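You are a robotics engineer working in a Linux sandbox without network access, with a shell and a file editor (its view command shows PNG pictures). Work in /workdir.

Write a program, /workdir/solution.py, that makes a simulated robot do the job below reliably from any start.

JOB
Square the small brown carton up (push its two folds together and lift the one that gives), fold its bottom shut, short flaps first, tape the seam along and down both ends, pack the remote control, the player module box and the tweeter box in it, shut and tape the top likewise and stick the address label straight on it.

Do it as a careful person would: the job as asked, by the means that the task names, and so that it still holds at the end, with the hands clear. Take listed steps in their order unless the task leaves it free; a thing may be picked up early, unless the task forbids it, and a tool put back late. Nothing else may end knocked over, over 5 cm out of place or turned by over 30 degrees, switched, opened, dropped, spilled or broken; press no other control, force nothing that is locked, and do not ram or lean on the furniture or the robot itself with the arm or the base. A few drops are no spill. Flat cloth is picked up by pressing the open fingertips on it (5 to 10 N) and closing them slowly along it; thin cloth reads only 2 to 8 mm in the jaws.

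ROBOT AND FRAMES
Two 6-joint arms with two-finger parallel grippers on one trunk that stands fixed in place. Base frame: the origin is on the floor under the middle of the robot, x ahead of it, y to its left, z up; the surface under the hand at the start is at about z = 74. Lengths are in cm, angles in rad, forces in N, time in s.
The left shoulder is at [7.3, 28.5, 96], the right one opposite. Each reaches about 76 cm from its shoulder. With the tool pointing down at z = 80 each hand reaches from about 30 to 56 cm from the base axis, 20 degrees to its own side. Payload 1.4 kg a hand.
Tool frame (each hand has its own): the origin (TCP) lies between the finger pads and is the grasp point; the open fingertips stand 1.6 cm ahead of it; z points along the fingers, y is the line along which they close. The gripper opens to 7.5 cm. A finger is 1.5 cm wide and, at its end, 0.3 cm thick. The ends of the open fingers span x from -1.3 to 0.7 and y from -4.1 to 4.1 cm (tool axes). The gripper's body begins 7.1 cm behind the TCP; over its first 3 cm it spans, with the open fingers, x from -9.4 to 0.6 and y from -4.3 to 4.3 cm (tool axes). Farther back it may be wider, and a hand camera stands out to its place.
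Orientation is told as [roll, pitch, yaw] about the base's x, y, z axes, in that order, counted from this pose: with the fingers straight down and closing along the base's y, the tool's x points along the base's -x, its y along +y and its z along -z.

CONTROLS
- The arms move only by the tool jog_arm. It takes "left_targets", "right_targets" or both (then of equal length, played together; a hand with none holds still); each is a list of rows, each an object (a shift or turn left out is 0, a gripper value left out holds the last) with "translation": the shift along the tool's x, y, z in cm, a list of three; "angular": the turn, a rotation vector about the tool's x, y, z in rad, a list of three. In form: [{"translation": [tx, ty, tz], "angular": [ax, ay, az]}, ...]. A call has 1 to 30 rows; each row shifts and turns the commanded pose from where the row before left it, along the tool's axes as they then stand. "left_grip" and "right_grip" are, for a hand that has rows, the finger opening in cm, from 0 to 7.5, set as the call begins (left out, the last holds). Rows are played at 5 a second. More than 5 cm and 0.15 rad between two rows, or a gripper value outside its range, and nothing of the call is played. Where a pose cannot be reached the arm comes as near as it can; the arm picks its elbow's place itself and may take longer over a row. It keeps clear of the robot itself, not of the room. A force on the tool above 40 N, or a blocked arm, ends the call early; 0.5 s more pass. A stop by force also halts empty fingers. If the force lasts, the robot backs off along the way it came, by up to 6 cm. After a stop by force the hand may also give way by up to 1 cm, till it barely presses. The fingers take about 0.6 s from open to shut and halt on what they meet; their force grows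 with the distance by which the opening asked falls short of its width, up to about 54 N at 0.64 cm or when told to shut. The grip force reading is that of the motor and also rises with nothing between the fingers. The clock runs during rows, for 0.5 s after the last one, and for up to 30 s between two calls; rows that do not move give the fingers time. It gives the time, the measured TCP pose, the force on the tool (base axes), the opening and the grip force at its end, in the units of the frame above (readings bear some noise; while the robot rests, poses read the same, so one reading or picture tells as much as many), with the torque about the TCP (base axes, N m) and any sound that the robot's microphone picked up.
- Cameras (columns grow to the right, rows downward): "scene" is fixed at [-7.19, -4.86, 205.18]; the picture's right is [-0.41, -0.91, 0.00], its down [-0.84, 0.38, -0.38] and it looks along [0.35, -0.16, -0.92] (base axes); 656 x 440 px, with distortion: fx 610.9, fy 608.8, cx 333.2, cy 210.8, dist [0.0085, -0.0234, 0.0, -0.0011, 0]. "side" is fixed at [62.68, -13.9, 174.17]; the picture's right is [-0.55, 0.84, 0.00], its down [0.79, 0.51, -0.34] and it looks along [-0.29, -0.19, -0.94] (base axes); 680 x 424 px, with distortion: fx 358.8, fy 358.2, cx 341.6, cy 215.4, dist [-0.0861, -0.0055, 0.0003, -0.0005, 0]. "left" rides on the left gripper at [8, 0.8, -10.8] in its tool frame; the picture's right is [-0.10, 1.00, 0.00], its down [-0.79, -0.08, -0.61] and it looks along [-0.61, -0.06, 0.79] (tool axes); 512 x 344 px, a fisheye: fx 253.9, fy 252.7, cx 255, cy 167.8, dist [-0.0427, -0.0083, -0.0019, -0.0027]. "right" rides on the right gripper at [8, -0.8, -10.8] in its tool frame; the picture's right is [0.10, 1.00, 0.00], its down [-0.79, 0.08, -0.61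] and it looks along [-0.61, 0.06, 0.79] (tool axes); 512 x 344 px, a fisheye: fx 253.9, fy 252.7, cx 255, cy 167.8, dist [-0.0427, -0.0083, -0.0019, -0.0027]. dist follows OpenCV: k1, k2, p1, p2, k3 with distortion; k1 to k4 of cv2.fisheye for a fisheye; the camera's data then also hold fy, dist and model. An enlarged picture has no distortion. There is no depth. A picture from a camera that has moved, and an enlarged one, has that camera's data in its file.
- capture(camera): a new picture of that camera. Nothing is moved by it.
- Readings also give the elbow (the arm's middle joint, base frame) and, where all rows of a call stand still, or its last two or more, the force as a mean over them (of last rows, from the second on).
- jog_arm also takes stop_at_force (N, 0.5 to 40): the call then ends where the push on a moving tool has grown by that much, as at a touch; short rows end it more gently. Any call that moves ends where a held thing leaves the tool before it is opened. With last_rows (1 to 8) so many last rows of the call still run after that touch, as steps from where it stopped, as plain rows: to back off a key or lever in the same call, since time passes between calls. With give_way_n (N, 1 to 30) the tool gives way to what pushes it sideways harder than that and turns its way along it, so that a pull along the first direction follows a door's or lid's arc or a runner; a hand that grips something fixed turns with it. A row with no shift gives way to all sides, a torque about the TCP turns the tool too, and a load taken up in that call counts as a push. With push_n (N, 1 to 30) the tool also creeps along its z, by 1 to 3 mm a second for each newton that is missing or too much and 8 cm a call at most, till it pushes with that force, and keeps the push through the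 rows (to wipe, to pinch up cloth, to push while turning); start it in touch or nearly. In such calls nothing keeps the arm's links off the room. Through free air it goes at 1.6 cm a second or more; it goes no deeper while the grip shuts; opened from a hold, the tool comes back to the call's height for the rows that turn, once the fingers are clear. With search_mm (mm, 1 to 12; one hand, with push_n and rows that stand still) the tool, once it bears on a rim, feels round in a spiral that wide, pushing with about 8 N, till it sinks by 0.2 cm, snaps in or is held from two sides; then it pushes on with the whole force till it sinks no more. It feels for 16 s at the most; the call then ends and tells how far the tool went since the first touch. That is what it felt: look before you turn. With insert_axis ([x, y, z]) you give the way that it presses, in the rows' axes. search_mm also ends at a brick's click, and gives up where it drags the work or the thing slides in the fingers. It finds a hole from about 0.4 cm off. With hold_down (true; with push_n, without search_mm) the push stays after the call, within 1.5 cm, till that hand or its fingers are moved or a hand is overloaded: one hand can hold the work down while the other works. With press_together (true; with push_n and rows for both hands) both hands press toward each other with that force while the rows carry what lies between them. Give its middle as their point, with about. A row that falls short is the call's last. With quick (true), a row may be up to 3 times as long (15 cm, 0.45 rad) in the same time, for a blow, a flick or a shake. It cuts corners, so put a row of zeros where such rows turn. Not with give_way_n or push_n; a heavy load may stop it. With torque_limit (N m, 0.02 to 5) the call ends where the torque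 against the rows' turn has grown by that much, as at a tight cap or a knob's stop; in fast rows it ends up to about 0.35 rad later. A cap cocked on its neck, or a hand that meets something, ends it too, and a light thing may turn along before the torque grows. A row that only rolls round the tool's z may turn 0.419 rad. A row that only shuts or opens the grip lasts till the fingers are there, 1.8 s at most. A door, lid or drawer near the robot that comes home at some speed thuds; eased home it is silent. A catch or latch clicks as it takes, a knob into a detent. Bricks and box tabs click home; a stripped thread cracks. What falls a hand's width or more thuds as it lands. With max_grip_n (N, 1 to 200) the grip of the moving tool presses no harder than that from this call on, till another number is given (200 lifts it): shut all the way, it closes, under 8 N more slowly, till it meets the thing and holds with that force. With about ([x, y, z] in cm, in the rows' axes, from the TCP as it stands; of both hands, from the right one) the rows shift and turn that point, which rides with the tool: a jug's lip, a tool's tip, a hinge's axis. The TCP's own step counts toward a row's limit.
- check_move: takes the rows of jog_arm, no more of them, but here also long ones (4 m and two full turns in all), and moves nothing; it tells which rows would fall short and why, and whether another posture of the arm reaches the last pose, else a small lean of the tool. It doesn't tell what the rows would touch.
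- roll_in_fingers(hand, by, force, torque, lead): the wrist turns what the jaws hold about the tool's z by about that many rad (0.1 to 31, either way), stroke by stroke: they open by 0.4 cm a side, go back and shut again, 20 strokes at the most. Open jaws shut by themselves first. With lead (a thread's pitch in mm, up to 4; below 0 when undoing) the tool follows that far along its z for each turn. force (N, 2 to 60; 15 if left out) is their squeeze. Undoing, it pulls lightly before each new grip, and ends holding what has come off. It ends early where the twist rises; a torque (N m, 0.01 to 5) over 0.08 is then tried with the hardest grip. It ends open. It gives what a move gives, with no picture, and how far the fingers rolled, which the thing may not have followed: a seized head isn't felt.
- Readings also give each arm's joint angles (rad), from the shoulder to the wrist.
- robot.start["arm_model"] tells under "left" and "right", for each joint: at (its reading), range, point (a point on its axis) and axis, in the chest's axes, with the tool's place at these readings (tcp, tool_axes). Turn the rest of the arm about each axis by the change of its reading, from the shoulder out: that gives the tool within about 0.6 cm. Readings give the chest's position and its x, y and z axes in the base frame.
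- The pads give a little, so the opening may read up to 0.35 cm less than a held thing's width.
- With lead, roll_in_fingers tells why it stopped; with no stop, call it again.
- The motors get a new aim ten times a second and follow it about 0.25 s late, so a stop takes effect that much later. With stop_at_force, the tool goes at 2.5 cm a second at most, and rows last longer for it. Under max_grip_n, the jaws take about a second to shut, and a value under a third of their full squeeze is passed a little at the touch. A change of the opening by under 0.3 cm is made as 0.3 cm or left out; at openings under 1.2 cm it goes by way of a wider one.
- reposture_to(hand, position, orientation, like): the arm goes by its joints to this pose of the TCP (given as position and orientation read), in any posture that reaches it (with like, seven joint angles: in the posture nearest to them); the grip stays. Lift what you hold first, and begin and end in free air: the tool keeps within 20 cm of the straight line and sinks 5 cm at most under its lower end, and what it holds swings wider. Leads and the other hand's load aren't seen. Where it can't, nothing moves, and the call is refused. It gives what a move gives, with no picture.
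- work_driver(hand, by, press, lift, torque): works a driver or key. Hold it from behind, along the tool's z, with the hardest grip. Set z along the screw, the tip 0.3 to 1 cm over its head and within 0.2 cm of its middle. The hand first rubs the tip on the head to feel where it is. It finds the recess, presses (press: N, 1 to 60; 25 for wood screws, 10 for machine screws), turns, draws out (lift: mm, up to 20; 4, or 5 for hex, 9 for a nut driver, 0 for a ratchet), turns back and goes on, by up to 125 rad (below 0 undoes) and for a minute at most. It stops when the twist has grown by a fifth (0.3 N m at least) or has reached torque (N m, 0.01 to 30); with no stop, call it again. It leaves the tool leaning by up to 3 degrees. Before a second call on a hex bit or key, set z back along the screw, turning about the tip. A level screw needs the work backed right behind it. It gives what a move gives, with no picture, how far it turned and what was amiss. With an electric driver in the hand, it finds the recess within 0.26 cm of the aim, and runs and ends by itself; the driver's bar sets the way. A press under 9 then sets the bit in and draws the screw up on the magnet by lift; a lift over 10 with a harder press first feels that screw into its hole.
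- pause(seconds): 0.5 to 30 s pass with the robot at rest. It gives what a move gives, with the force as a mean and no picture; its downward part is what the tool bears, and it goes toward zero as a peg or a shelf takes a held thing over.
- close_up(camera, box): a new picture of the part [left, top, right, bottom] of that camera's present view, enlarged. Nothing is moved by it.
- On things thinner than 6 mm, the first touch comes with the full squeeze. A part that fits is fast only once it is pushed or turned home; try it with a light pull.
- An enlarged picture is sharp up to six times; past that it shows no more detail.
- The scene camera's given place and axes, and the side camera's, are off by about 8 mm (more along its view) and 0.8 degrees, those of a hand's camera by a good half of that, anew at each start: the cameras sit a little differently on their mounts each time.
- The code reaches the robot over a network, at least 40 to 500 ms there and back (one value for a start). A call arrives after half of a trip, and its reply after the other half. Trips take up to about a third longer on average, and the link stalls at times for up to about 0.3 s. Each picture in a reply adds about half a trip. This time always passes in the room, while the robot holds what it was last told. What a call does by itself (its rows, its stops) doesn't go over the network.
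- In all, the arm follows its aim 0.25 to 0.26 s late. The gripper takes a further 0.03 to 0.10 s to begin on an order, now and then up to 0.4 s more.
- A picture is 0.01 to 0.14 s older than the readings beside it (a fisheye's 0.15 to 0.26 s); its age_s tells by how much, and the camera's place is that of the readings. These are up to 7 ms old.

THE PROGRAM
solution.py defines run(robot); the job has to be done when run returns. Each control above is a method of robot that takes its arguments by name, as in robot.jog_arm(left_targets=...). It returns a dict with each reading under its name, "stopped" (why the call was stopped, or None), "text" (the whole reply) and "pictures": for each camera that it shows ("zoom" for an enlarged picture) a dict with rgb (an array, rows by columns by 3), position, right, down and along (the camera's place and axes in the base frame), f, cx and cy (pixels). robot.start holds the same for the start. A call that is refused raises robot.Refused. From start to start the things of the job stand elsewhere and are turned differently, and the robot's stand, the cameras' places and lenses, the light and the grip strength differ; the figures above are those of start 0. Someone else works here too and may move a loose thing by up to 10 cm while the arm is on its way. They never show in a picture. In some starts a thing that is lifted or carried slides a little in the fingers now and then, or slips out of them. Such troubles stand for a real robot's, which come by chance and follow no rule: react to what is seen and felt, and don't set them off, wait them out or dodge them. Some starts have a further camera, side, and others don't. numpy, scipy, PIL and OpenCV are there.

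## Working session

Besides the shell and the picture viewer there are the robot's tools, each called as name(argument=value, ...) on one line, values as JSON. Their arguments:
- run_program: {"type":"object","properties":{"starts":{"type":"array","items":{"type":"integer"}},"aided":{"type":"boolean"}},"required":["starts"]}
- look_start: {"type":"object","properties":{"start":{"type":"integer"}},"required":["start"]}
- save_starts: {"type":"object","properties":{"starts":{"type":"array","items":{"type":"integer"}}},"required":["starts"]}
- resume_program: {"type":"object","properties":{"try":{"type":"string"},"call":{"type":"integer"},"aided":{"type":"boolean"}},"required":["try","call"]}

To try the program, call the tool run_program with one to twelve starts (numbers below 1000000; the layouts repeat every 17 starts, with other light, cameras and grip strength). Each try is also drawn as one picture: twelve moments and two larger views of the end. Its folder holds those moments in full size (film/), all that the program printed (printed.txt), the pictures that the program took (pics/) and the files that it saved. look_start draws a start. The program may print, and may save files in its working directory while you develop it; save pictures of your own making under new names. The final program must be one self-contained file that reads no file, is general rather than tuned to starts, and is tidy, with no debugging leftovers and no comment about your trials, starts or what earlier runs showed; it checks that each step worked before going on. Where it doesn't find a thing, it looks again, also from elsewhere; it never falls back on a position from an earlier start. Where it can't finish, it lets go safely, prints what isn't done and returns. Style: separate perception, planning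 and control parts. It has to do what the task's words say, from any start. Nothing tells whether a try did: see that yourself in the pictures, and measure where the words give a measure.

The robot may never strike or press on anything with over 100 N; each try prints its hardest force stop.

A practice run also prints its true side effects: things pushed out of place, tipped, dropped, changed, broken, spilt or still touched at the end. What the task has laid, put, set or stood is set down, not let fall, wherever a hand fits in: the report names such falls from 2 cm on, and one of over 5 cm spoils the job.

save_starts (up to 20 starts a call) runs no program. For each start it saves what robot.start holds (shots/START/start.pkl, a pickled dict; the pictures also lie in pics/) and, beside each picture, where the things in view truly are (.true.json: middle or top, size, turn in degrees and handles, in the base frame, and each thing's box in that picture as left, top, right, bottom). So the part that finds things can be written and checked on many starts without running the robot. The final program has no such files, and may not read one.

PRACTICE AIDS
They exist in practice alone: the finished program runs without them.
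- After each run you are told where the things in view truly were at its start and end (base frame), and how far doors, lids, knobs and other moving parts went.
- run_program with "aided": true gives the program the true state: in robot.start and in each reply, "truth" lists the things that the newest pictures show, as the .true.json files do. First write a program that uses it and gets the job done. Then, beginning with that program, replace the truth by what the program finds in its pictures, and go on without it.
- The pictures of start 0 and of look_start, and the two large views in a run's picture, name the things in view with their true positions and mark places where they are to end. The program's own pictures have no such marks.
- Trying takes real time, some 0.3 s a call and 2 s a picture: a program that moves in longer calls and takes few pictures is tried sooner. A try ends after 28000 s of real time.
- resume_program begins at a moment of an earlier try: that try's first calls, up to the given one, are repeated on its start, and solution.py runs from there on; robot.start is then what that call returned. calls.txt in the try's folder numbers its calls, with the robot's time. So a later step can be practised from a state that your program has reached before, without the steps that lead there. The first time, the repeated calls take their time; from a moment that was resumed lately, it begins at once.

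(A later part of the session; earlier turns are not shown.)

run_program(starts=[1,4,6,10,11,12,16,5,8,15,17,31], aided=true)

```text
start 1: the program ran to its end; ended at 1317 s after 1065 calls; force stops 0; side effects: none; picture: runs/071_start1/film.png
truly, at the start (base frame, cm): remote control middle [50.0, -16.0, 74.9], turned -176.0 degrees; small brown carton inside top [29.7, -10.9, 81.3], turned -137.0 degrees; player module box middle [51.9, 10.0, 75.4], turned -178.0 degrees; tweeter box middle [55.0, -4.6, 75.8], turned 89.0 degrees; address label middle [65.9, -10.6, 81.5], turned -131.0 degrees; small brown carton front top flap middle [38.3, -20.1, 74.2], turned to 0.0 degrees (shut 90.0, open 0.0); small brown carton left top flap middle [40.3, -17.7, 74.8], turned to 0.0 degrees (shut 90.0, open 0.0); small brown carton left wall middle [34.8, -11.9, 74.8], turned to 2.0 degrees (shut 90.0, open 0.0); small brown carton back top flap middle [28.1, -29.6, 75.1], turned to 0.0 degrees (shut 90.0, open 0.0); small brown carton back wall middle [22.4, -23.5, 75.1], turned to 178.0 degrees (shut 90.0, open 0.0); small brown carton right top flap middle [25.6, -31.4, 74.4], turned to -0.0 degrees (shut 90.0, open 0.0); small brown carton left bottom flap middle [29.4, -6.1, 74.8], turned to 0.0 degrees (shut 90.0, open 0.0); small brown carton front bottom flap middle [26.9, -7.8, 74.2], turned to 0.0 degrees (shut 90.0, open 0.0); small brown carton back bottom flap middle [16.7, -17.4, 75.1], turned to 0.0 degrees (shut 90.0, open 0.0); carton leaflet middle [52.9, -49.6, 87.3], turned -133.0 degrees; label feeder middle [68.4, -12.8, 77.7], turned -131.0 degrees
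truly, at the end (base frame, cm): small brown carton middle [47.2, -14.7, 79.0], turned -96.0 degrees; address label middle [36.6, -13.5, 84.0], turned 176.0 degrees; small brown carton back top flap middle [36.5, -13.5, 83.8], turned to 90.4 degrees (shut 90.0, open 0.0); small brown carton right top flap middle [39.4, -20.4, 83.4], turned to 90.0 degrees (shut 90.0, open 0.0); small brown carton front top flap middle [43.7, -14.3, 83.8], turned to 90.3 degrees (shut 90.0, open 0.0); small brown carton back wall middle [32.9, -13.1, 79.0], turned to 90.2 degrees (shut 90.0, open 0.0); small brown carton left top flap middle [40.8, -7.3, 83.4], turned to 90.0 degrees (shut 90.0, open 0.0); small brown carton right wall middle [38.9, -24.0, 79.0], turned to 89.8 degrees (shut 90.0, open 0.0); small brown carton left wall middle [41.2, -3.7, 79.0], turned to 89.8 degrees (shut 90.0, open 0.0); carton leaflet middle [52.9, -49.6, 87.3], turned -133.0 degrees
truly, parts that move: small brown carton front top flap turns from 90 (shut) to 0 (open) degrees: 0 at the start, -1.4 to 90.3 on the way, 90.3 at the end; small brown carton left top flap turns from 90 (shut) to 0 (open) degrees: 0 at the start, 0 to 115.4 on the way, 90 at the end; small brown carton left wall turns from 90 (shut) to 0 (open) degrees: 2 at the start, 2 to 135 on the way, 89.8 at the end; small brown carton back top flap turns from 90 (shut) to 0 (open) degrees: 0 at the start, -12.8 to 90.4 on the way, 90.4 at the end; small brown carton back wall turns from 90 (shut) to 0 (open) degrees: 178 at the start, 45 to 178 on the way, 90.2 at the end; small brown carton right top flap turns from 90 (shut) to 0 (open) degrees: -0 at the start, -3.1 to 125.3 on the way, 90 at the end; small brown carton left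 bottom flap turns from 90 (shut) to 0 (open) degrees: 0 at the start, 0 to 120.8 on the way, 89.7 at the end; small brown carton front bottom flap turns from 90 (shut) to 0 (open) degrees: 0 at the start, -1.4 to 90.4 on the way, 90 at the end

start 4: the program ran to its end; ended at 1318 s after 1025 calls; force stops 0; side effects: none; picture: runs/071_start4/film.png
truly, at the start (base frame, cm): small brown carton middle [39.6, -22.9, 74.2], turned -128.0 degrees; remote control middle [50.0, 3.1, 74.9], turned -156.0 degrees; small brown carton inside top [36.3, -20.4, 81.3], turned -128.0 degrees; player module box middle [59.2, 7.9, 75.4], turned -39.0 degrees; tweeter box middle [36.0, -0.9, 75.8], turned -93.0 degrees; address label middle [64.8, -4.7, 81.5], turned -103.0 degrees; small brown carton back bottom flap middle [24.5, -28.9, 75.1], turned to 0.0 degrees (shut 90.0, open 0.0); small brown carton back wall middle [31.1, -34.0, 75.1], turned to 178.0 degrees (shut 90.0, open 0.0); small brown carton front bottom flap middle [33.0, -17.8, 74.2], turned to 0.0 degrees (shut 90.0, open 0.0); small brown carton left bottom flap middle [35.2, -15.7, 74.8], turned to 0.0 degrees (shut 90.0, open 0.0); small brown carton left wall middle [41.5, -20.6, 74.8], turned to 2.0 degrees (shut 90.0, open 0.0); small brown carton back top flap middle [37.8, -39.1, 75.1], turned to 0.0 degrees (shut 90.0, open 0.0); small brown carton front top flap middle [46.3, -28.1, 74.2], turned to 0.0 degrees (shut 90.0, open 0.0); small brown carton left top flap middle [47.8, -25.4, 74.8], turned to 0.0 degrees (shut 90.0, open 0.0); carton leaflet middle [58.2, -46.1, 87.3], turned -136.0 degrees; red tape gun middle [9.5, -55.9, 76.9], turned -15.0 degrees
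truly, at the end (base frame, cm): small brown carton middle [47.3, -23.8, 79.0], turned -92.0 degrees; address label middle [36.6, -23.3, 84.0], turned 180.0 degrees; small brown carton back top flap middle [36.5, -23.9, 83.8], turned to 90.3 degrees (shut 90.0, open 0.0); small brown carton right top flap middle [39.8, -30.4, 83.4], turned to 90.0 degrees (shut 90.0, open 0.0); small brown carton left top flap middle [40.5, -17.1, 83.4], turned to 90.0 degrees (shut 90.0, open 0.0); small brown carton front top flap middle [43.8, -23.6, 83.8], turned to 90.3 degrees (shut 90.0, open 0.0); small brown carton back wall middle [33.0, -23.7, 79.0], turned to 92.2 degrees (shut 90.0, open 0.0); small brown carton right wall middle [39.7, -33.9, 79.0], turned to 87.8 degrees (shut 90.0, open 0.0); small brown carton left wall middle [40.5, -13.6, 79.0], turned to 87.8 degrees (shut 90.0, open 0.0); carton leaflet middle [58.2, -46.1, 87.3], turned -136.0 degrees; red tape gun middle [12.3, -54.7, 76.9], turned 2.0 degrees
truly, parts that move: small brown carton back bottom flap turns from 90 (shut) to 0 (open) degrees: 0 at the start, -12.4 to 90.4 on the way, 90 at the end; small brown carton back wall turns from 90 (shut) to 0 (open) degrees: 178 at the start, 45 to 178 on the way, 92.2 at the end; small brown carton front bottom flap turns from 90 (shut) to 0 (open) degrees: 0 at the start, -0.1 to 90.4 on the way, 90 at the end; small brown carton left bottom flap turns from 90 (shut) to 0 (open) degrees: 0 at the start, 0 to 130 on the way, 89.7 at the end; small brown carton left wall turns from 90 (shut) to 0 (open) degrees: 2 at the start, 2 to 135 on the way, 87.8 at the end; small brown carton back top flap turns from 90 (shut) to 0 (open) degrees: 0 at the start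, -11.7 to 90.4 on the way, 90.3 at the end; small brown carton front top flap turns from 90 (shut) to 0 (open) degrees: 0 at the start, -0.7 to 90.4 on the way, 90.3 at the end; small brown carton left top flap turns from 90 (shut) to 0 (open) degrees: 0 at the start, 0 to 120.9 on the way, 90 at the end

start 6: the program ran to its end; ended at 1225 s after 1036 calls; force stops 0; side effects: none; picture: runs/071_start6/film.png
truly, at the start (base frame, cm): small brown carton middle [45.6, -33.5, 74.2], turned -144.0 degrees; remote control middle [55.9, -9.8, 74.9], turned -47.0 degrees; small brown carton inside top [43.1, -30.1, 81.3], turned -144.0 degrees; player module box middle [51.8, -1.0, 75.4], turned 76.0 degrees; tweeter box middle [69.8, -5.8, 75.8], turned -41.0 degrees; address label middle [60.3, -17.1, 81.5], turned -156.0 degrees; small brown carton back bottom flap middle [29.3, -34.8, 75.1], turned to 0.0 degrees (shut 90.0, open 0.0); small brown carton back wall middle [34.2, -41.7, 75.1], turned to 178.0 degrees (shut 90.0, open 0.0); small brown carton front bottom flap middle [40.7, -26.7, 74.2], turned to 0.0 degrees (shut 90.0, open 0.0); small brown carton left bottom flap middle [43.4, -25.3, 74.8], turned to 0.0 degrees (shut 90.0, open 0.0); small brown carton left wall middle [48.0, -31.8, 74.8], turned to 2.0 degrees (shut 90.0, open 0.0); small brown carton back top flap middle [39.0, -48.5, 75.1], turned to 0.0 degrees (shut 90.0, open 0.0); small brown carton front top flap middle [50.4, -40.3, 74.2], turned to 0.0 degrees (shut 90.0, open 0.0); small brown carton left top flap middle [52.7, -38.3, 74.8], turned to 0.0 degrees (shut 90.0, open 0.0); red tape gun middle [9.7, -53.8, 76.9], turned -66.0 degrees;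 label feeder middle [61.6, -20.1, 77.7], turned -156.0 degrees
truly, at the end (base frame, cm): small brown carton middle [30.5, -22.6, 79.0], turned 84.0 degrees; remote control middle [38.5, -22.9, 75.7], turned 179.0 degrees; small brown carton inside top [37.7, -23.4, 74.8], turned 84.0 degrees; player module box middle [43.5, -21.9, 76.7], turned -96.0 degrees; tweeter box middle [37.4, -29.1, 84.5], turned -172.0 degrees; address label middle [60.3, -17.1, 81.5], turned -156.0 degrees; small brown carton back top flap middle [43.5, -23.9, 87.1], turned to 22.6 degrees (shut 90.0, open 0.0); small brown carton right top flap middle [38.4, -16.8, 83.8], turned to 84.4 degrees (shut 90.0, open 0.0); small brown carton right wall middle [38.7, -13.2, 79.0], turned to 89.7 degrees (shut 90.0, open 0.0); small brown carton front top flap middle [32.5, -22.8, 86.8], turned to 33.2 degrees (shut 90.0, open 0.0); small brown carton back wall middle [44.8, -24.1, 79.0], turned to 90.3 degrees (shut 90.0, open 0.0); small brown carton right bottom flap middle [38.4, -16.8, 74.5], turned to 89.7 degrees (shut 90.0, open 0.0); small brown carton left top flap middle [37.0, -30.0, 82.7], turned to 101.6 degrees (shut 90.0, open 0.0); small brown carton back bottom flap middle [41.3, -23.7, 74.2], turned to 90.0 degrees (shut 90.0, open 0.0); small brown carton front bottom flap middle [34.1, -23.0, 74.2], turned to 90.0 degrees (shut 90.0, open 0.0); label feeder middle [61.6, -20.1, 77.7], turned -156.0 degrees
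truly, parts that move: small brown carton back bottom flap turns from 90 (shut) to 0 (open) degrees: 0 at the start, -10.1 to 90.4 on the way, 90 at the end; small brown carton back wall turns from 90 (shut) to 0 (open) degrees: 178 at the start, 45 to 178 on the way, 90.3 at the end; small brown carton front bottom flap turns from 90 (shut) to 0 (open) degrees: 0 at the start, -1.3 to 90.4 on the way, 90 at the end; small brown carton left bottom flap turns from 90 (shut) to 0 (open) degrees: 0 at the start, 0 to 130 on the way, 89.7 at the end; small brown carton left wall turns from 90 (shut) to 0 (open) degrees: 2 at the start, 2 to 135 on the way, 89.7 at the end; small brown carton back top flap turns from 90 (shut) to 0 (open) degrees: 0 at the start, -11.2 to 42.3 on the way, 22.6 at the end; small brown carton front top flap turns from 90 (shut) to 0 (open) degrees: 0 at the start, -0.1 to 59.6 on the way, 33.2 at the end; small brown carton left top flap turns from 90 (shut) to 0 (open) degrees: 0 at the start, 0 to 135.2 on the way, 101.6 at the end

start 10: the program ran to its end; ended at 1270 s after 1040 calls; force stops 0; side effects: none; picture: runs/071_start10/film.png
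truly, at the start (base frame, cm): remote control middle [37.9, -3.1, 74.9], turned -157.0 degrees; small brown carton inside top [30.7, -19.4, 81.3], turned -132.0 degrees; player module box middle [41.9, 11.6, 75.4], turned -128.0 degrees; tweeter box middle [58.4, 5.3, 75.8], turned 177.0 degrees; address label middle [67.4, -4.8, 81.5], turned -148.0 degrees; small brown carton left wall middle [35.8, -19.9, 74.8], turned to 2.0 degrees (shut 90.0, open 0.0); small brown carton left bottom flap middle [29.9, -14.6, 74.8], turned to 0.0 degrees (shut 90.0, open 0.0); small brown carton front bottom flap middle [27.6, -16.6, 74.2], turned to 0.0 degrees (shut 90.0, open 0.0); small brown carton left top flap middle [41.8, -25.3, 74.8], turned to 0.0 degrees (shut 90.0, open 0.0); small brown carton front top flap middle [40.0, -27.8, 74.2], turned to 0.0 degrees (shut 90.0, open 0.0); small brown carton back wall middle [24.5, -32.6, 75.1], turned to 178.0 degrees (shut 90.0, open 0.0); small brown carton back bottom flap middle [18.2, -27.0, 75.1], turned to 0.0 degrees (shut 90.0, open 0.0); small brown carton back top flap middle [30.7, -38.2, 75.1], turned to 0.0 degrees (shut 90.0, open 0.0); carton leaflet middle [58.6, -45.5, 87.3], turned -125.0 degrees; label feeder middle [69.1, -7.6, 77.7], turned -148.0 degrees
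truly, at the end (base frame, cm): small brown carton middle [47.1, -11.9, 79.0], turned -91.0 degrees; address label middle [36.5, -11.6, 84.0], turned -177.0 degrees; small brown carton back top flap middle [36.3, -11.9, 83.8], turned to 90.4 degrees (shut 90.0, open 0.0); small brown carton right top flap middle [39.8, -18.5, 83.4], turned to 90.0 degrees (shut 90.0, open 0.0); small brown carton front top flap middle [43.5, -11.9, 83.8], turned to 90.3 degrees (shut 90.0, open 0.0); small brown carton back wall middle [32.7, -11.8, 79.0], turned to 90.5 degrees (shut 90.0, open 0.0); small brown carton left top flap middle [40.0, -5.3, 83.4], turned to 90.0 degrees (shut 90.0, open 0.0); small brown carton right wall middle [39.7, -22.1, 79.0], turned to 89.5 degrees (shut 90.0, open 0.0); small brown carton left wall middle [40.1, -1.7, 79.0], turned to 89.5 degrees (shut 90.0, open 0.0); carton leaflet middle [58.6, -45.5, 87.3], turned -125.0 degrees
truly, parts that move: small brown carton left wall turns from 90 (shut) to 0 (open) degrees: 2 at the start, 2 to 135 on the way, 89.5 at the end; small brown carton left bottom flap turns from 90 (shut) to 0 (open) degrees: 0 at the start, 0 to 127.7 on the way, 89.7 at the end; small brown carton front bottom flap turns from 90 (shut) to 0 (open) degrees: 0 at the start, -0.7 to 90.4 on the way, 90 at the end; small brown carton left top flap turns from 90 (shut) to 0 (open) degrees: 0 at the start, 0 to 115.3 on the way, 90 at the end; small brown carton front top flap turns from 90 (shut) to 0 (open) degrees: 0 at the start, -0.3 to 90.4 on the way, 90.3 at the end; small brown carton back wall turns from 90 (shut) to 0 (open) degrees: 178 at the start, 45 to 178 on the way, 90.5 at the end; small brown carton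 back bottom flap turns from 90 (shut) to 0 (open) degrees: 0 at the start, -11.5 to 90.4 on the way, 90 at the end; small brown carton back top flap turns from 90 (shut) to 0 (open) degrees: 0 at the start, -12 to 90.4 on the way, 90.4 at the end

start 11: the program ran to its end; ended at 1445 s after 1054 calls; force stops 2, the hardest at 40 N; side effects: none; picture: runs/071_start11/film.png
truly, at the start (base frame, cm): remote control middle [55.8, -10.2, 74.9], turned 41.0 degrees; small brown carton inside top [30.2, -15.6, 81.3], turned -138.0 degrees; player module box middle [39.9, -0.5, 75.4], turned 134.0 degrees; tweeter box middle [55.5, 10.3, 75.8], turned -46.0 degrees; address label middle [63.5, -2.1, 81.5], turned -119.0 degrees; small brown carton left bottom flap middle [29.8, -10.8, 74.8], turned to 0.0 degrees (shut 90.0, open 0.0); small brown carton left wall middle [35.2, -16.7, 74.8], turned to 2.0 degrees (shut 90.0, open 0.0); small brown carton front bottom flap middle [27.4, -12.5, 74.2], turned to 0.0 degrees (shut 90.0, open 0.0); small brown carton back bottom flap middle [17.0, -22.0, 75.1], turned to 0.0 degrees (shut 90.0, open 0.0); small brown carton back wall middle [22.7, -28.2, 75.1], turned to 178.0 degrees (shut 90.0, open 0.0); small brown carton left top flap middle [40.6, -22.6, 74.8], turned to 0.0 degrees (shut 90.0, open 0.0); small brown carton front top flap middle [38.7, -24.9, 74.2], turned to 0.0 degrees (shut 90.0, open 0.0); small brown carton right wall middle [20.4, -30.2, 74.4], turned to 2.0 degrees (shut 90.0, open 0.0); small brown carton back top flap middle [28.3, -34.4, 75.1], turned to 0.0 degrees (shut 90.0, open 0.0); small brown carton right top flap middle [25.8, -36.1, 74.4], turned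 to -0.0 degrees (shut 90.0, open 0.0); label feeder middle [66.3, -3.7, 77.7], turned -119.0 degrees
truly, at the end (base frame, cm): small brown carton middle [47.0, -13.7, 79.0], turned -91.0 degrees; address label middle [36.1, -13.5, 84.0], turned 180.0 degrees; small brown carton back top flap middle [36.2, -13.7, 83.8], turned to 90.4 degrees (shut 90.0, open 0.0); small brown carton right top flap middle [39.7, -20.3, 83.4], turned to 90.0 degrees (shut 90.0, open 0.0); small brown carton front top flap middle [43.4, -13.7, 83.8], turned to 90.3 degrees (shut 90.0, open 0.0); small brown carton back wall middle [32.6, -13.7, 79.0], turned to 90.6 degrees (shut 90.0, open 0.0); small brown carton left top flap middle [39.9, -7.1, 83.4], turned to 90.0 degrees (shut 90.0, open 0.0); small brown carton right wall middle [39.7, -23.9, 79.0], turned to 89.4 degrees (shut 90.0, open 0.0); small brown carton back bottom flap middle [36.2, -13.7, 74.2], turned to 90.0 degrees (shut 90.0, open 0.0); small brown carton left wall middle [39.9, -3.5, 79.0], turned to 89.4 degrees (shut 90.0, open 0.0); small brown carton front bottom flap middle [43.4, -13.7, 74.2], turned to 90.0 degrees (shut 90.0, open 0.0)
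truly, parts that move: small brown carton left bottom flap turns from 90 (shut) to 0 (open) degrees: 0 at the start, 0 to 123.8 on the way, 89.7 at the end; small brown carton left wall turns from 90 (shut) to 0 (open) degrees: 2 at the start, 2 to 135 on the way, 89.4 at the end; small brown carton front bottom flap turns from 90 (shut) to 0 (open) degrees: 0 at the start, -0.6 to 90.4 on the way, 90 at the end; small brown carton back bottom flap turns from 90 (shut) to 0 (open) degrees: 0 at the start, -10.9 to 90.4 on the way, 90 at the end; small brown carton back wall turns from 90 (shut) to 0 (open) degrees: 178 at the start, 45 to 178 on the way, 90.6 at the end; small brown carton left top flap turns from 90 (shut) to 0 (open) degrees: 0 at the start, -0.5 to 117.1 on the way, 90 at the end; small brown carton front top flap turns from 90 (shut) to 0 (open) degrees: 0 at the start, -0.2 to 90.4 on the way, 90.3 at the end; small brown carton right wall turns from 90 (shut) to 0 (open) degrees: 2 at the start, 2 to 135 on the way, 89.4 at the end

start 12: the program ran to its end; ended at 1776 s after 1087 calls; force stops 1, the hardest at 40 N; side effects: none; picture: runs/071_start12/film.png
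truly, at the start (base frame, cm): remote control middle [46.0, 34.4, 74.9], turned -169.0 degrees; small brown carton inside top [45.6, 2.7, 81.3], turned -110.0 degrees; player module box middle [35.8, 23.0, 75.4], turned 163.0 degrees; tweeter box middle [35.4, 35.7, 75.8], turned 145.0 degrees; address label middle [55.7, 22.3, 81.5], turned -79.0 degrees; small brown carton back bottom flap middle [37.0, -9.1, 75.1], turned to 0.0 degrees (shut 90.0, open 0.0); small brown carton right bottom flap middle [36.4, -12.1, 74.4], turned to -0.0 degrees (shut 90.0, open 0.0); small brown carton front bottom flap middle [41.7, 4.1, 74.2], turned to 0.0 degrees (shut 90.0, open 0.0); small brown carton left bottom flap middle [43.1, 6.8, 74.8], turned to 0.0 degrees (shut 90.0, open 0.0); small brown carton back wall middle [44.9, -11.9, 75.1], turned to 178.0 degrees (shut 90.0, open 0.0); small brown carton left wall middle [50.6, 4.1, 74.8], turned to 2.0 degrees (shut 90.0, open 0.0); label feeder middle [58.9, 22.9, 77.7], turned -79.0 degrees; small brown carton back top flap middle [52.8, -14.7, 75.1], turned to 0.0 degrees (shut 90.0, open 0.0); small brown carton front top flap middle [57.5, -1.5, 74.2], turned to 0.0 degrees (shut 90.0, open 0.0); small brown carton left top flap middle [58.2, 1.4, 74.8], turned to 0.0 degrees (shut 90.0, open 0.0); red tape gun middle [39.8, -39.8, 76.9], turned 7.0 degrees
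truly, at the end (base frame, cm): small brown carton middle [47.2, -13.0, 79.0], turned -92.0 degrees; address label middle [36.1, -12.5, 84.0], turned 179.0 degrees; small brown carton back top flap middle [36.4, -12.8, 83.8], turned to 90.4 degrees (shut 90.0, open 0.0); small brown carton right top flap middle [39.8, -19.4, 83.4], turned to 90.0 degrees (shut 90.0, open 0.0); small brown carton front top flap middle [43.6, -12.9, 83.8], turned to 90.3 degrees (shut 90.0, open 0.0); small brown carton back wall middle [32.8, -12.7, 79.0], turned to 90.8 degrees (shut 90.0, open 0.0); small brown carton left top flap middle [40.2, -6.2, 83.4], turned to 90.0 degrees (shut 90.0, open 0.0); small brown carton right wall middle [39.7, -23.0, 79.0], turned to 89.2 degrees (shut 90.0, open 0.0); small brown carton left wall middle [40.3, -2.6, 79.0], turned to 89.2 degrees (shut 90.0, open 0.0); red tape gun middle [39.0, -45.3, 76.9], turned 35.0 degrees
truly, parts that move: small brown carton back bottom flap turns from 90 (shut) to 0 (open) degrees: 0 at the start, -11.7 to 90.4 on the way, 90 at the end; small brown carton right bottom flap turns from 90 (shut) to 0 (open) degrees: -0 at the start, -1 to 123.7 on the way, 89.7 at the end; small brown carton front bottom flap turns from 90 (shut) to 0 (open) degrees: 0 at the start, -0.5 to 90.4 on the way, 90 at the end; small brown carton left bottom flap turns from 90 (shut) to 0 (open) degrees: 0 at the start, 0 to 129.7 on the way, 89.7 at the end; small brown carton back wall turns from 90 (shut) to 0 (open) degrees: 178 at the start, 45 to 178 on the way, 90.8 at the end; small brown carton left wall turns from 90 (shut) to 0 (open) degrees: 2 at the start, 2 to 135 on the way, 89.2 at the end; small brown carton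 back top flap turns from 90 (shut) to 0 (open) degrees: 0 at the start, -12.7 to 90.4 on the way, 90.4 at the end; small brown carton front top flap turns from 90 (shut) to 0 (open) degrees: 0 at the start, -0.7 to 90.4 on the way, 90.3 at the end

start 16: the program ran to its end; ended at 266 s after 199 calls; force stops 6, the hardest at 40 N; side effects: none; picture: runs/071_start16/film.png
truly, at the start (base frame, cm): small brown carton middle [37.8, -23.3, 74.2], turned -136.0 degrees; remote control middle [40.1, -1.9, 74.9], turned 40.0 degrees; small brown carton inside top [34.9, -20.3, 81.3], turned -136.0 degrees; player module box middle [53.9, 10.1, 75.4], turned 80.0 degrees; tweeter box middle [48.0, 0.9, 75.8], turned 153.0 degrees; address label middle [60.7, -3.6, 81.5], turned -117.0 degrees; small brown carton left top flap middle [45.5, -26.9, 74.8], turned to 0.0 degrees (shut 90.0, open 0.0); small brown carton front top flap middle [43.6, -29.3, 74.2], turned to 0.0 degrees (shut 90.0, open 0.0); small brown carton left wall middle [39.9, -21.2, 74.8], turned to 2.0 degrees (shut 90.0, open 0.0); carton leaflet middle [51.7, -44.9, 87.3], turned -139.0 degrees; small brown carton back top flap middle [33.6, -39.1, 75.1], turned to 0.0 degrees (shut 90.0, open 0.0); small brown carton back wall middle [27.8, -33.1, 75.1], turned to 178.0 degrees (shut 90.0, open 0.0); small brown carton left bottom flap middle [34.4, -15.5, 74.8], turned to 0.0 degrees (shut 90.0, open 0.0); small brown carton front bottom flap middle [31.9, -17.3, 74.2], turned to 0.0 degrees (shut 90.0, open 0.0); small brown carton back bottom flap middle [21.9, -27.1, 75.1], turned to 0.0 degrees (shut 90.0, open 0.0); small brown carton right bottom flap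 middle [20.0, -29.5, 74.4], turned to -0.0 degrees (shut 90.0, open 0.0)
truly, at the end (base frame, cm): small brown carton middle [40.4, -7.7, 74.2], turned -103.0 degrees; remote control middle [44.4, 17.2, 74.9], turned 150.0 degrees; small brown carton inside top [36.3, -6.7, 81.3], turned -103.0 degrees; player module box middle [53.9, 10.1, 75.4], turned 80.0 degrees; tweeter box middle [21.0, -5.9, 75.8], turned -91.0 degrees; address label middle [60.7, -3.6, 81.5], turned -117.0 degrees; small brown carton left wall middle [41.1, -4.7, 74.8], turned to 2.0 degrees (shut 90.0, open 0.0); small brown carton right wall middle [36.5, -24.2, 74.4], turned to 2.0 degrees (shut 90.0, open 0.0); small brown carton left bottom flap middle [33.3, -2.9, 74.8], turned to 0.0 degrees (shut 90.0, open 0.0); small brown carton right bottom flap middle [28.7, -22.4, 74.4], turned to -0.0 degrees (shut 90.0, open 0.0); small brown carton back wall middle [37.2, -21.3, 75.1], turned to 178.0 degrees (shut 90.0, open 0.0); small brown carton left top flap middle [48.9, -6.6, 74.8], turned to 0.0 degrees (shut 90.0, open 0.0); small brown carton front bottom flap middle [32.2, -5.7, 74.2], turned to 0.0 degrees (shut 90.0, open 0.0); small brown carton back bottom flap middle [29.0, -19.3, 75.1], turned to 0.0 degrees (shut 90.0, open 0.0); small brown carton front top flap middle [48.6, -9.6, 74.2], turned to 0.0 degrees (shut 90.0, open 0.0); small brown carton back top flap middle [45.3, -23.2, 75.0], turned to 0.5 degrees (shut 90.0, open 0.0)
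truly, parts that move: small brown carton left top flap turns from 90 (shut) to 0 (open) degrees: 0 at the start, 0 to 0 on the way, 0 at the end; small brown carton front top flap turns from 90 (shut) to 0 (open) degrees: 0 at the start, 0 to 0 on the way, 0 at the end; small brown carton left wall turns from 90 (shut) to 0 (open) degrees: 2 at the start, 2 to 2 on the way, 2 at the end; small brown carton back top flap turns from 90 (shut) to 0 (open) degrees: 0 at the start, 0 to 0.6 on the way, 0.5 at the end; small brown carton back wall turns from 90 (shut) to 0 (open) degrees: 178 at the start, 178 to 178 on the way, 178 at the end; small brown carton left bottom flap turns from 90 (shut) to 0 (open) degrees: 0 at the start, 0 to 0 on the way, 0 at the end; small brown carton front bottom flap turns from 90 (shut) to 0 (open) degrees: 0 at the start, 0 to 0 on the way, 0 at the end; small brown carton back bottom flap turns from 90 (shut) to 0 (open) degrees: 0 at the start, 0 to 0 on the way, 0 at the end

start 5: the program ran to its end; ended at 1471 s after 1020 calls; force stops 0; side effects: none; picture: runs/071_start5/film.png
truly, at the start (base frame, cm): remote control middle [47.7, -1.6, 74.9], turned 30.0 degrees; small brown carton inside top [29.1, -7.1, 81.3], turned -149.0 degrees; player module box middle [47.4, 18.5, 75.4], turned -122.0 degrees; tweeter box middle [51.8, 6.7, 75.8], turned -21.0 degrees; address label middle [66.7, 1.8, 81.5], turned -153.0 degrees; small brown carton left top flap middle [38.0, -16.0, 74.8], turned to 0.0 degrees (shut 90.0, open 0.0); small brown carton front top flap middle [35.6, -17.8, 74.2], turned to 0.0 degrees (shut 90.0, open 0.0); small brown carton left wall middle [33.9, -9.1, 74.8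], turned to 2.0 degrees (shut 90.0, open 0.0); small brown carton back top flap middle [23.7, -25.1, 75.1], turned to 0.0 degrees (shut 90.0, open 0.0); small brown carton left bottom flap middle [29.7, -2.3, 74.8], turned to 0.0 degrees (shut 90.0, open 0.0); small brown carton back wall middle [19.3, -17.9, 75.1], turned to 178.0 degrees (shut 90.0, open 0.0); carton leaflet middle [50.0, -35.8, 87.3], turned -128.0 degrees; small brown carton front bottom flap middle [27.0, -3.5, 74.2], turned to 0.0 degrees (shut 90.0, open 0.0); small brown carton back bottom flap middle [15.0, -10.7, 75.1], turned to 0.0 degrees (shut 90.0, open 0.0); label feeder middle [68.2, -1.1, 77.7], turned -153.0 degrees; red tape gun middle [17.7, -56.2, 76.9], turned -21.0 degrees
truly, at the end (base frame, cm): small brown carton middle [45.0, -5.0, 79.0], turned -81.0 degrees; address label middle [41.3, -5.8, 84.0], turned -174.0 degrees; small brown carton back top flap middle [34.3, -6.6, 83.8], turned to 90.3 degrees (shut 90.0, open 0.0); small brown carton right top flap middle [38.9, -12.6, 83.4], turned to 90.0 degrees (shut 90.0, open 0.0); small brown carton front top flap middle [41.5, -5.5, 83.8], turned to 90.3 degrees (shut 90.0, open 0.0); small brown carton back wall middle [30.8, -7.1, 79.0], turned to 90.0 degrees (shut 90.0, open 0.0); small brown carton left top flap middle [36.9, 0.5, 83.4], turned to 90.0 degrees (shut 90.0, open 0.0); small brown carton right wall middle [39.4, -16.1, 79.0], turned to 90.0 degrees (shut 90.0, open 0.0); small brown carton left wall middle [36.3, 4.0, 79.0], turned to 90.0 degrees (shut 90.0, open 0.0); carton leaflet middle [50.0, -35.8, 87.3], turned -128.0 degrees
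truly, parts that move: small brown carton left top flap turns from 90 (shut) to 0 (open) degrees: 0 at the start, 0 to 119.1 on the way, 90 at the end; small brown carton front top flap turns from 90 (shut) to 0 (open) degrees: 0 at the start, -0.9 to 90.4 on the way, 90.3 at the end; small brown carton left wall turns from 90 (shut) to 0 (open) degrees: 2 at the start, 2 to 135 on the way, 90 at the end; small brown carton back top flap turns from 90 (shut) to 0 (open) degrees: 0 at the start, -10.9 to 90.3 on the way, 90.3 at the end; small brown carton left bottom flap turns from 90 (shut) to 0 (open) degrees: 0 at the start, 0 to 122 on the way, 89.7 at the end; small brown carton back wall turns from 90 (shut) to 0 (open) degrees: 178 at the start, 45 to 178 on the way, 90 at the end; small brown carton front bottom flap turns from 90 (shut) to 0 (open) degrees: 0 at the start, -0.5 to 90.4 on the way, 90 at the end; small brown carton back bottom flap turns from 90 (shut) to 0 (open) degrees: 0 at the start, -11.7 to 90.4 on the way, 90 at the end

start 8: the program ran to its end; ended at 185 s after 139 calls; force stops 0; side effects: none; picture: runs/071_start8/film.png
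truly, at the start (base frame, cm): remote control middle [42.3, 6.7, 74.9], turned 12.0 degrees; small brown carton inside top [33.4, -24.7, 81.3], turned -150.0 degrees; player module box middle [31.7, -5.5, 75.4], turned -50.0 degrees; tweeter box middle [48.3, -6.5, 75.8], turned -124.0 degrees; address label middle [56.2, -11.2, 81.5], turned -117.0 degrees; small brown carton back bottom flap middle [19.2, -28.0, 75.1], turned to 0.0 degrees (shut 90.0, open 0.0); small brown carton back wall middle [23.3, -35.3, 75.1], turned to 178.0 degrees (shut 90.0, open 0.0); small brown carton front bottom flap middle [31.3, -21.1, 74.2], turned to 0.0 degrees (shut 90.0, open 0.0); small brown carton left bottom flap middle [34.1, -19.9, 74.8], turned to 0.0 degrees (shut 90.0, open 0.0); small brown carton left wall middle [38.1, -26.9, 74.8], turned to 2.0 degrees (shut 90.0, open 0.0); small brown carton right bottom flap middle [16.7, -29.9, 74.4], turned to -0.0 degrees (shut 90.0, open 0.0); small brown carton right wall middle [20.7, -36.8, 74.4], turned to 2.0 degrees (shut 90.0, open 0.0); small brown carton back top flap middle [27.5, -42.6, 75.1], turned to 0.0 degrees (shut 90.0, open 0.0); small brown carton front top flap middle [39.6, -35.7, 74.2], turned to 0.0 degrees (shut 90.0, open 0.0); small brown carton left top flap middle [42.0, -33.8, 74.8], turned to 0.0 degrees (shut 90.0, open 0.0); small brown carton right top flap middle [24.7, -43.7, 74.4], turned to -0.0 degrees (shut 90.0, open 0.0)
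truly, at the end (base frame, cm): small brown carton middle [35.6, -14.1, 74.2], turned -117.0 degrees; remote control middle [44.5, 9.2, 74.9], turned 59.0 degrees; small brown carton inside top [31.9, -12.2, 81.3], turned -117.0 degrees; player module box middle [59.4, -30.2, 75.4], turned 0.0 degrees; tweeter box middle [35.9, 6.3, 75.8], turned 149.0 degrees; address label middle [56.2, -11.2, 81.5], turned -117.0 degrees; small brown carton back top flap middle [36.8, -30.4, 75.0], turned to 0.5 degrees (shut 90.0, open 0.0); small brown carton back wall middle [29.3, -26.6, 75.1], turned to 178.0 degrees (shut 90.0, open 0.0); small brown carton right top flap middle [35.1, -32.9, 74.4], turned to -0.1 degrees (shut 90.0, open 0.0); small brown carton right wall middle [28.0, -29.3, 74.4], turned to 2.0 degrees (shut 90.0, open 0.0); small brown carton back bottom flap middle [21.9, -22.8, 75.1], turned to 0.0 degrees (shut 90.0, open 0.0); small brown carton front top flap middle [43.1, -17.9, 74.2], turned to 0.0 degrees (shut 90.0, open 0.0); small brown carton left top flap middle [44.1, -15.0, 74.8], turned to 0.0 degrees (shut 90.0, open 0.0); small brown carton left wall middle [37.0, -11.4, 74.8], turned to 2.0 degrees (shut 90.0, open 0.0); carton leaflet middle [43.5, -59.0, 87.3], turned -128.0 degrees; small brown carton front bottom flap middle [28.2, -10.3, 74.2], turned to 0.0 degrees (shut 90.0, open 0.0)
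truly, parts that move: small brown carton back bottom flap turns from 90 (shut) to 0 (open) degrees: 0 at the start, 0 to 0 on the way, 0 at the end; small brown carton back wall turns from 90 (shut) to 0 (open) degrees: 178 at the start, 178 to 178 on the way, 178 at the end; small brown carton front bottom flap turns from 90 (shut) to 0 (open) degrees: 0 at the start, 0 to 0 on the way, 0 at the end; small brown carton left bottom flap turns from 90 (shut) to 0 (open) degrees: 0 at the start, 0 to 0 on the way, 0 at the end; small brown carton left wall turns from 90 (shut) to 0 (open) degrees: 2 at the start, 2 to 2 on the way, 2 at the end; small brown carton right bottom flap turns from 90 (shut) to 0 (open) degrees: -0 at the start, -0 to -0 on the way, -0 at the end; small brown carton right wall turns from 90 (shut) to 0 (open) degrees: 2 at the start, 2 to 2 on the way, 2 at the end; small brown carton back top flap turns from 90 (shut) to 0 (open) degrees: 0 at the start, 0 to 0.6 on the way, 0.5 at the end

start 15: the program ran to its end; ended at 458 s after 234 calls; force stops 0; side effects: none; picture: runs/071_start15/film.png
truly, at the start (base frame, cm): small brown carton middle [25.0, -25.4, 74.2], turned -127.0 degrees; remote control middle [37.1, -13.5, 74.9], turned -136.0 degrees; small brown carton inside top [21.7, -22.8, 81.3], turned -127.0 degrees; player module box middle [29.7, -3.7, 75.4], turned -137.0 degrees; tweeter box middle [42.3, -5.2, 75.8], turned -125.0 degrees; address label middle [49.8, -10.9, 81.5], turned -142.0 degrees; small brown carton left top flap middle [33.2, -27.8, 74.8], turned to 0.0 degrees (shut 90.0, open 0.0); small brown carton front top flap middle [31.7, -30.4, 74.2], turned to 0.0 degrees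 (shut 90.0, open 0.0); small brown carton left wall middle [26.8, -23.0, 74.8], turned to 2.0 degrees (shut 90.0, open 0.0); small brown carton back top flap middle [23.3, -41.6, 75.1], turned to 0.0 degrees (shut 90.0, open 0.0); small brown carton back wall middle [16.6, -36.6, 75.1], turned to 178.0 degrees (shut 90.0, open 0.0); small brown carton left bottom flap middle [20.5, -18.2, 74.8], turned to 0.0 degrees (shut 90.0, open 0.0); small brown carton front bottom flap middle [18.3, -20.3, 74.2], turned to 0.0 degrees (shut 90.0, open 0.0); small brown carton back bottom flap middle [9.9, -31.5, 75.1], turned to 0.0 degrees (shut 90.0, open 0.0); carton leaflet middle [31.6, -58.6, 87.3], turned -139.0 degrees; label feeder middle [51.8, -13.5, 77.7], turned -142.0 degrees
truly, at the end (base frame, cm): small brown carton middle [30.1, -17.2, 74.2], turned -98.0 degrees; remote control middle [56.4, -41.3, 74.9], turned -151.0 degrees; small brown carton inside top [25.9, -16.6, 81.3], turned -98.0 degrees; player module box middle [42.1, 12.4, 75.4], turned 120.0 degrees; tweeter box middle [57.7, -30.5, 75.8], turned -4.0 degrees; address label middle [53.6, -13.3, 81.5], turned -112.0 degrees; small brown carton left wall middle [31.0, -10.5, 80.6], turned to 60.8 degrees (shut 90.0, open 0.0); small brown carton left top flap middle [38.9, -11.7, 80.5], turned to 1.2 degrees (shut 90.0, open 0.0); small brown carton left bottom flap middle [23.1, -9.4, 80.6], turned to 0.0 degrees (shut 90.0, open 0.0); small brown carton front top flap middle [38.4, -18.4, 74.2], turned to 0.7 degrees (shut 90.0, open 0.0); small brown carton front bottom flap middle [21.8, -16.1, 74.2], turned to 0.1 degrees (shut 90.0, open 0.0); small brown carton back wall middle [29.1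, -24.0, 86.8], turned to 119.2 degrees (shut 90.0, open 0.0); small brown carton back top flap middle [37.5, -25.1, 86.8], turned to 0.4 degrees (shut 90.0, open 0.0); label feeder middle [51.8, -13.5, 77.7], turned -142.0 degrees; small brown carton back bottom flap middle [20.8, -22.8, 86.8], turned to 0.0 degrees (shut 90.0, open 0.0); small brown carton right wall middle [28.2, -30.7, 80.4], turned to 60.8 degrees (shut 90.0, open 0.0)
truly, parts that move: small brown carton left top flap turns from 90 (shut) to 0 (open) degrees: 0 at the start, -0.1 to 1.2 on the way, 1.2 at the end; small brown carton front top flap turns from 90 (shut) to 0 (open) degrees: 0 at the start, 0 to 1 on the way, 0.7 at the end; small brown carton left wall turns from 90 (shut) to 0 (open) degrees: 2 at the start, 2 to 135 on the way, 60.8 at the end; small brown carton back top flap turns from 90 (shut) to 0 (open) degrees: 0 at the start, 0 to 0.6 on the way, 0.4 at the end; small brown carton back wall turns from 90 (shut) to 0 (open) degrees: 178 at the start, 45 to 178 on the way, 119.2 at the end; small brown carton left bottom flap turns from 90 (shut) to 0 (open) degrees: 0 at the start, 0 to 0 on the way, 0 at the end; small brown carton front bottom flap turns from 90 (shut) to 0 (open) degrees: 0 at the start, 0 to 0.1 on the way, 0.1 at the end; small brown carton back bottom flap turns from 90 (shut) to 0 (open) degrees: 0 at the start, 0 to 0 on the way, 0 at the end

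start 17: the program ran to its end; ended at 1743 s after 1469 calls; force stops 3, the hardest at 40 N; side effects: none; picture: runs/071_start17/film.png
truly, at the start (base frame, cm): small brown carton middle [29.0, -20.1, 74.2], turned -108.0 degrees; remote control middle [52.7, -26.6, 74.9], turned 166.0 degrees; small brown carton inside top [25.0, -18.8, 81.3], turned -108.0 degrees; player module box middle [52.0, -10.0, 75.4], turned 14.0 degrees; tweeter box middle [40.9, -7.2, 75.8], turned -176.0 degrees; address label middle [69.0, -8.2, 81.5], turned -141.0 degrees; small brown carton back wall middle [24.6, -33.4, 75.1], turned to 178.0 degrees (shut 90.0, open 0.0); small brown carton back top flap middle [32.6, -36.0, 75.1], turned to 0.0 degrees (shut 90.0, open 0.0); small brown carton back bottom flap middle [16.6, -30.7, 75.1], turned to 0.0 degrees (shut 90.0, open 0.0); small brown carton left bottom flap middle [22.3, -14.7, 74.8], turned to 0.0 degrees (shut 90.0, open 0.0); small brown carton front top flap middle [36.9, -22.7, 74.2], turned to 0.0 degrees (shut 90.0, open 0.0); small brown carton left wall middle [29.9, -17.2, 74.8], turned to 2.0 degrees (shut 90.0, open 0.0); small brown carton left top flap middle [37.5, -19.7, 74.8], turned to 0.0 degrees (shut 90.0, open 0.0); small brown carton front bottom flap middle [21.0, -17.5, 74.2], turned to 0.0 degrees (shut 90.0, open 0.0); red tape gun middle [14.3, -51.4, 76.9], turned -26.0 degrees; carton leaflet middle [56.1, -52.1, 87.3], turned -128.0 degrees
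truly, at the end (base frame, cm): small brown carton middle [49.1, -15.8, 79.0], turned -93.0 degrees; address label middle [45.5, -16.2, 84.0], turned -176.0 degrees; small brown carton back top flap middle [38.3, -15.2, 83.8], turned to 90.3 degrees (shut 90.0, open 0.0); small brown carton right top flap middle [41.6, -22.0, 83.4], turned to 90.0 degrees (shut 90.0, open 0.0); small brown carton front top flap middle [45.6, -15.6, 83.8], turned to 90.3 degrees (shut 90.0, open 0.0); small brown carton left top flap middle [42.3, -8.8, 83.4], turned to 90.0 degrees (shut 90.0, open 0.0); small brown carton back wall middle [34.8, -15.1, 79.0], turned to 90.2 degrees (shut 90.0, open 0.0); small brown carton right wall middle [41.4, -25.6, 79.0], turned to 89.8 degrees (shut 90.0, open 0.0); small brown carton left wall middle [42.5, -5.2, 79.0], turned to 89.8 degrees (shut 90.0, open 0.0); carton leaflet middle [56.1, -52.1, 87.3], turned -128.0 degrees; red tape gun middle [20.0, -54.8, 76.9], turned -8.0 degrees
truly, parts that move: small brown carton back wall turns from 90 (shut) to 0 (open) degrees: 178 at the start, 45 to 178 on the way, 90.2 at the end; small brown carton back top flap turns from 90 (shut) to 0 (open) degrees: 0 at the start, -10.1 to 90.4 on the way, 90.3 at the end; small brown carton back bottom flap turns from 90 (shut) to 0 (open) degrees: 0 at the start, -10.6 to 90.4 on the way, 90 at the end; small brown carton left bottom flap turns from 90 (shut) to 0 (open) degrees: 0 at the start, 0 to 126.8 on the way, 89.7 at the end; small brown carton front top flap turns from 90 (shut) to 0 (open) degrees: 0 at the start, -2.4 to 90.3 on the way, 90.3 at the end; small brown carton left wall turns from 90 (shut) to 0 (open) degrees: 2 at the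 start, 2 to 135 on the way, 89.8 at the end; small brown carton left top flap turns from 90 (shut) to 0 (open) degrees: 0 at the start, 0 to 126.5 on the way, 90 at the end; small brown carton front bottom flap turns from 90 (shut) to 0 (open) degrees: 0 at the start, -0.5 to 90.4 on the way, 90 at the end

start 31: the program ran to its end; ended at 1516 s after 1064 calls; force stops 0; side effects: none; picture: runs/071_start31/film.png
truly, at the start (base frame, cm): remote control middle [44.6, -6.1, 74.9], turned 78.0 degrees; small brown carton inside top [34.0, -22.9, 81.3], turned -165.0 degrees; player module box middle [53.2, 6.9, 75.4], turned 43.0 degrees; tweeter box middle [56.1, -20.3, 75.8], turned 43.0 degrees; address label middle [67.5, -22.5, 81.5], turned -108.0 degrees; small brown carton left wall middle [38.0, -26.1, 74.8], turned to 2.0 degrees (shut 90.0, open 0.0); small brown carton back wall middle [21.6, -30.6, 75.1], turned to 178.0 degrees (shut 90.0, open 0.0); small brown carton left bottom flap middle [35.9, -18.4, 74.8], turned to 0.0 degrees (shut 90.0, open 0.0); small brown carton front bottom flap middle [32.9, -18.9, 74.2], turned to 0.0 degrees (shut 90.0, open 0.0); small brown carton back bottom flap middle [19.4, -22.5, 75.1], turned to 0.0 degrees (shut 90.0, open 0.0); small brown carton left top flap middle [40.1, -33.9, 74.8], turned to 0.0 degrees (shut 90.0, open 0.0); small brown carton front top flap middle [37.3, -35.0, 74.2], turned to 0.0 degrees (shut 90.0, open 0.0); small brown carton back top flap middle [23.8, -38.7, 75.1], turned to 0.0 degrees (shut 90.0, open 0.0); small brown carton right top flap middle [20.8, -39.1, 74.4], turned to -0.0 degrees (shut 90.0, open 0.0); carton leaflet middle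 [52.1, -55.7, 87.3], turned -130.0 degrees
truly, at the end (base frame, cm): small brown carton middle [40.9, -17.9, 79.0], turned -98.0 degrees; address label middle [30.5, -17.1, 84.0], turned -9.0 degrees; small brown carton back top flap middle [30.2, -16.6, 83.8], turned to 90.3 degrees (shut 90.0, open 0.0); small brown carton right top flap middle [32.8, -23.6, 83.4], turned to 90.0 degrees (shut 90.0, open 0.0); small brown carton front top flap middle [37.4, -17.4, 83.8], turned to 90.3 degrees (shut 90.0, open 0.0); small brown carton back wall middle [26.7, -16.1, 79.0], turned to 91.0 degrees (shut 90.0, open 0.0); small brown carton left top flap middle [34.8, -10.5, 83.4], turned to 90.0 degrees (shut 90.0, open 0.0); small brown carton right wall middle [32.3, -27.1, 79.0], turned to 89.0 degrees (shut 90.0, open 0.0); small brown carton left wall middle [35.2, -7.0, 79.0], turned to 89.0 degrees (shut 90.0, open 0.0)
truly, parts that move: small brown carton left wall turns from 90 (shut) to 0 (open) degrees: 2 at the start, 2 to 135 on the way, 89 at the end; small brown carton back wall turns from 90 (shut) to 0 (open) degrees: 178 at the start, 45 to 178 on the way, 91 at the end; small brown carton left bottom flap turns from 90 (shut) to 0 (open) degrees: 0 at the start, 0 to 130.8 on the way, 89.7 at the end; small brown carton front bottom flap turns from 90 (shut) to 0 (open) degrees: 0 at the start, -0.4 to 90.3 on the way, 90 at the end; small brown carton back bottom flap turns from 90 (shut) to 0 (open) degrees: 0 at the start, -9.9 to 90.4 on the way, 90 at the end; small brown carton left top flap turns from 90 (shut) to 0 (open) degrees: 0 at the start, 0 to 116.2 on the way, 90 at the end; small brown carton front top flap turns from 90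 (shut) to 0 (open) degrees: 0 at the start, -0.9 to 90.3 on the way, 90.3 at the end; small brown carton back top flap turns from 90 (shut) to 0 (open) degrees: 0 at the start, -11.8 to 90.4 on the way, 90.3 at the end
```

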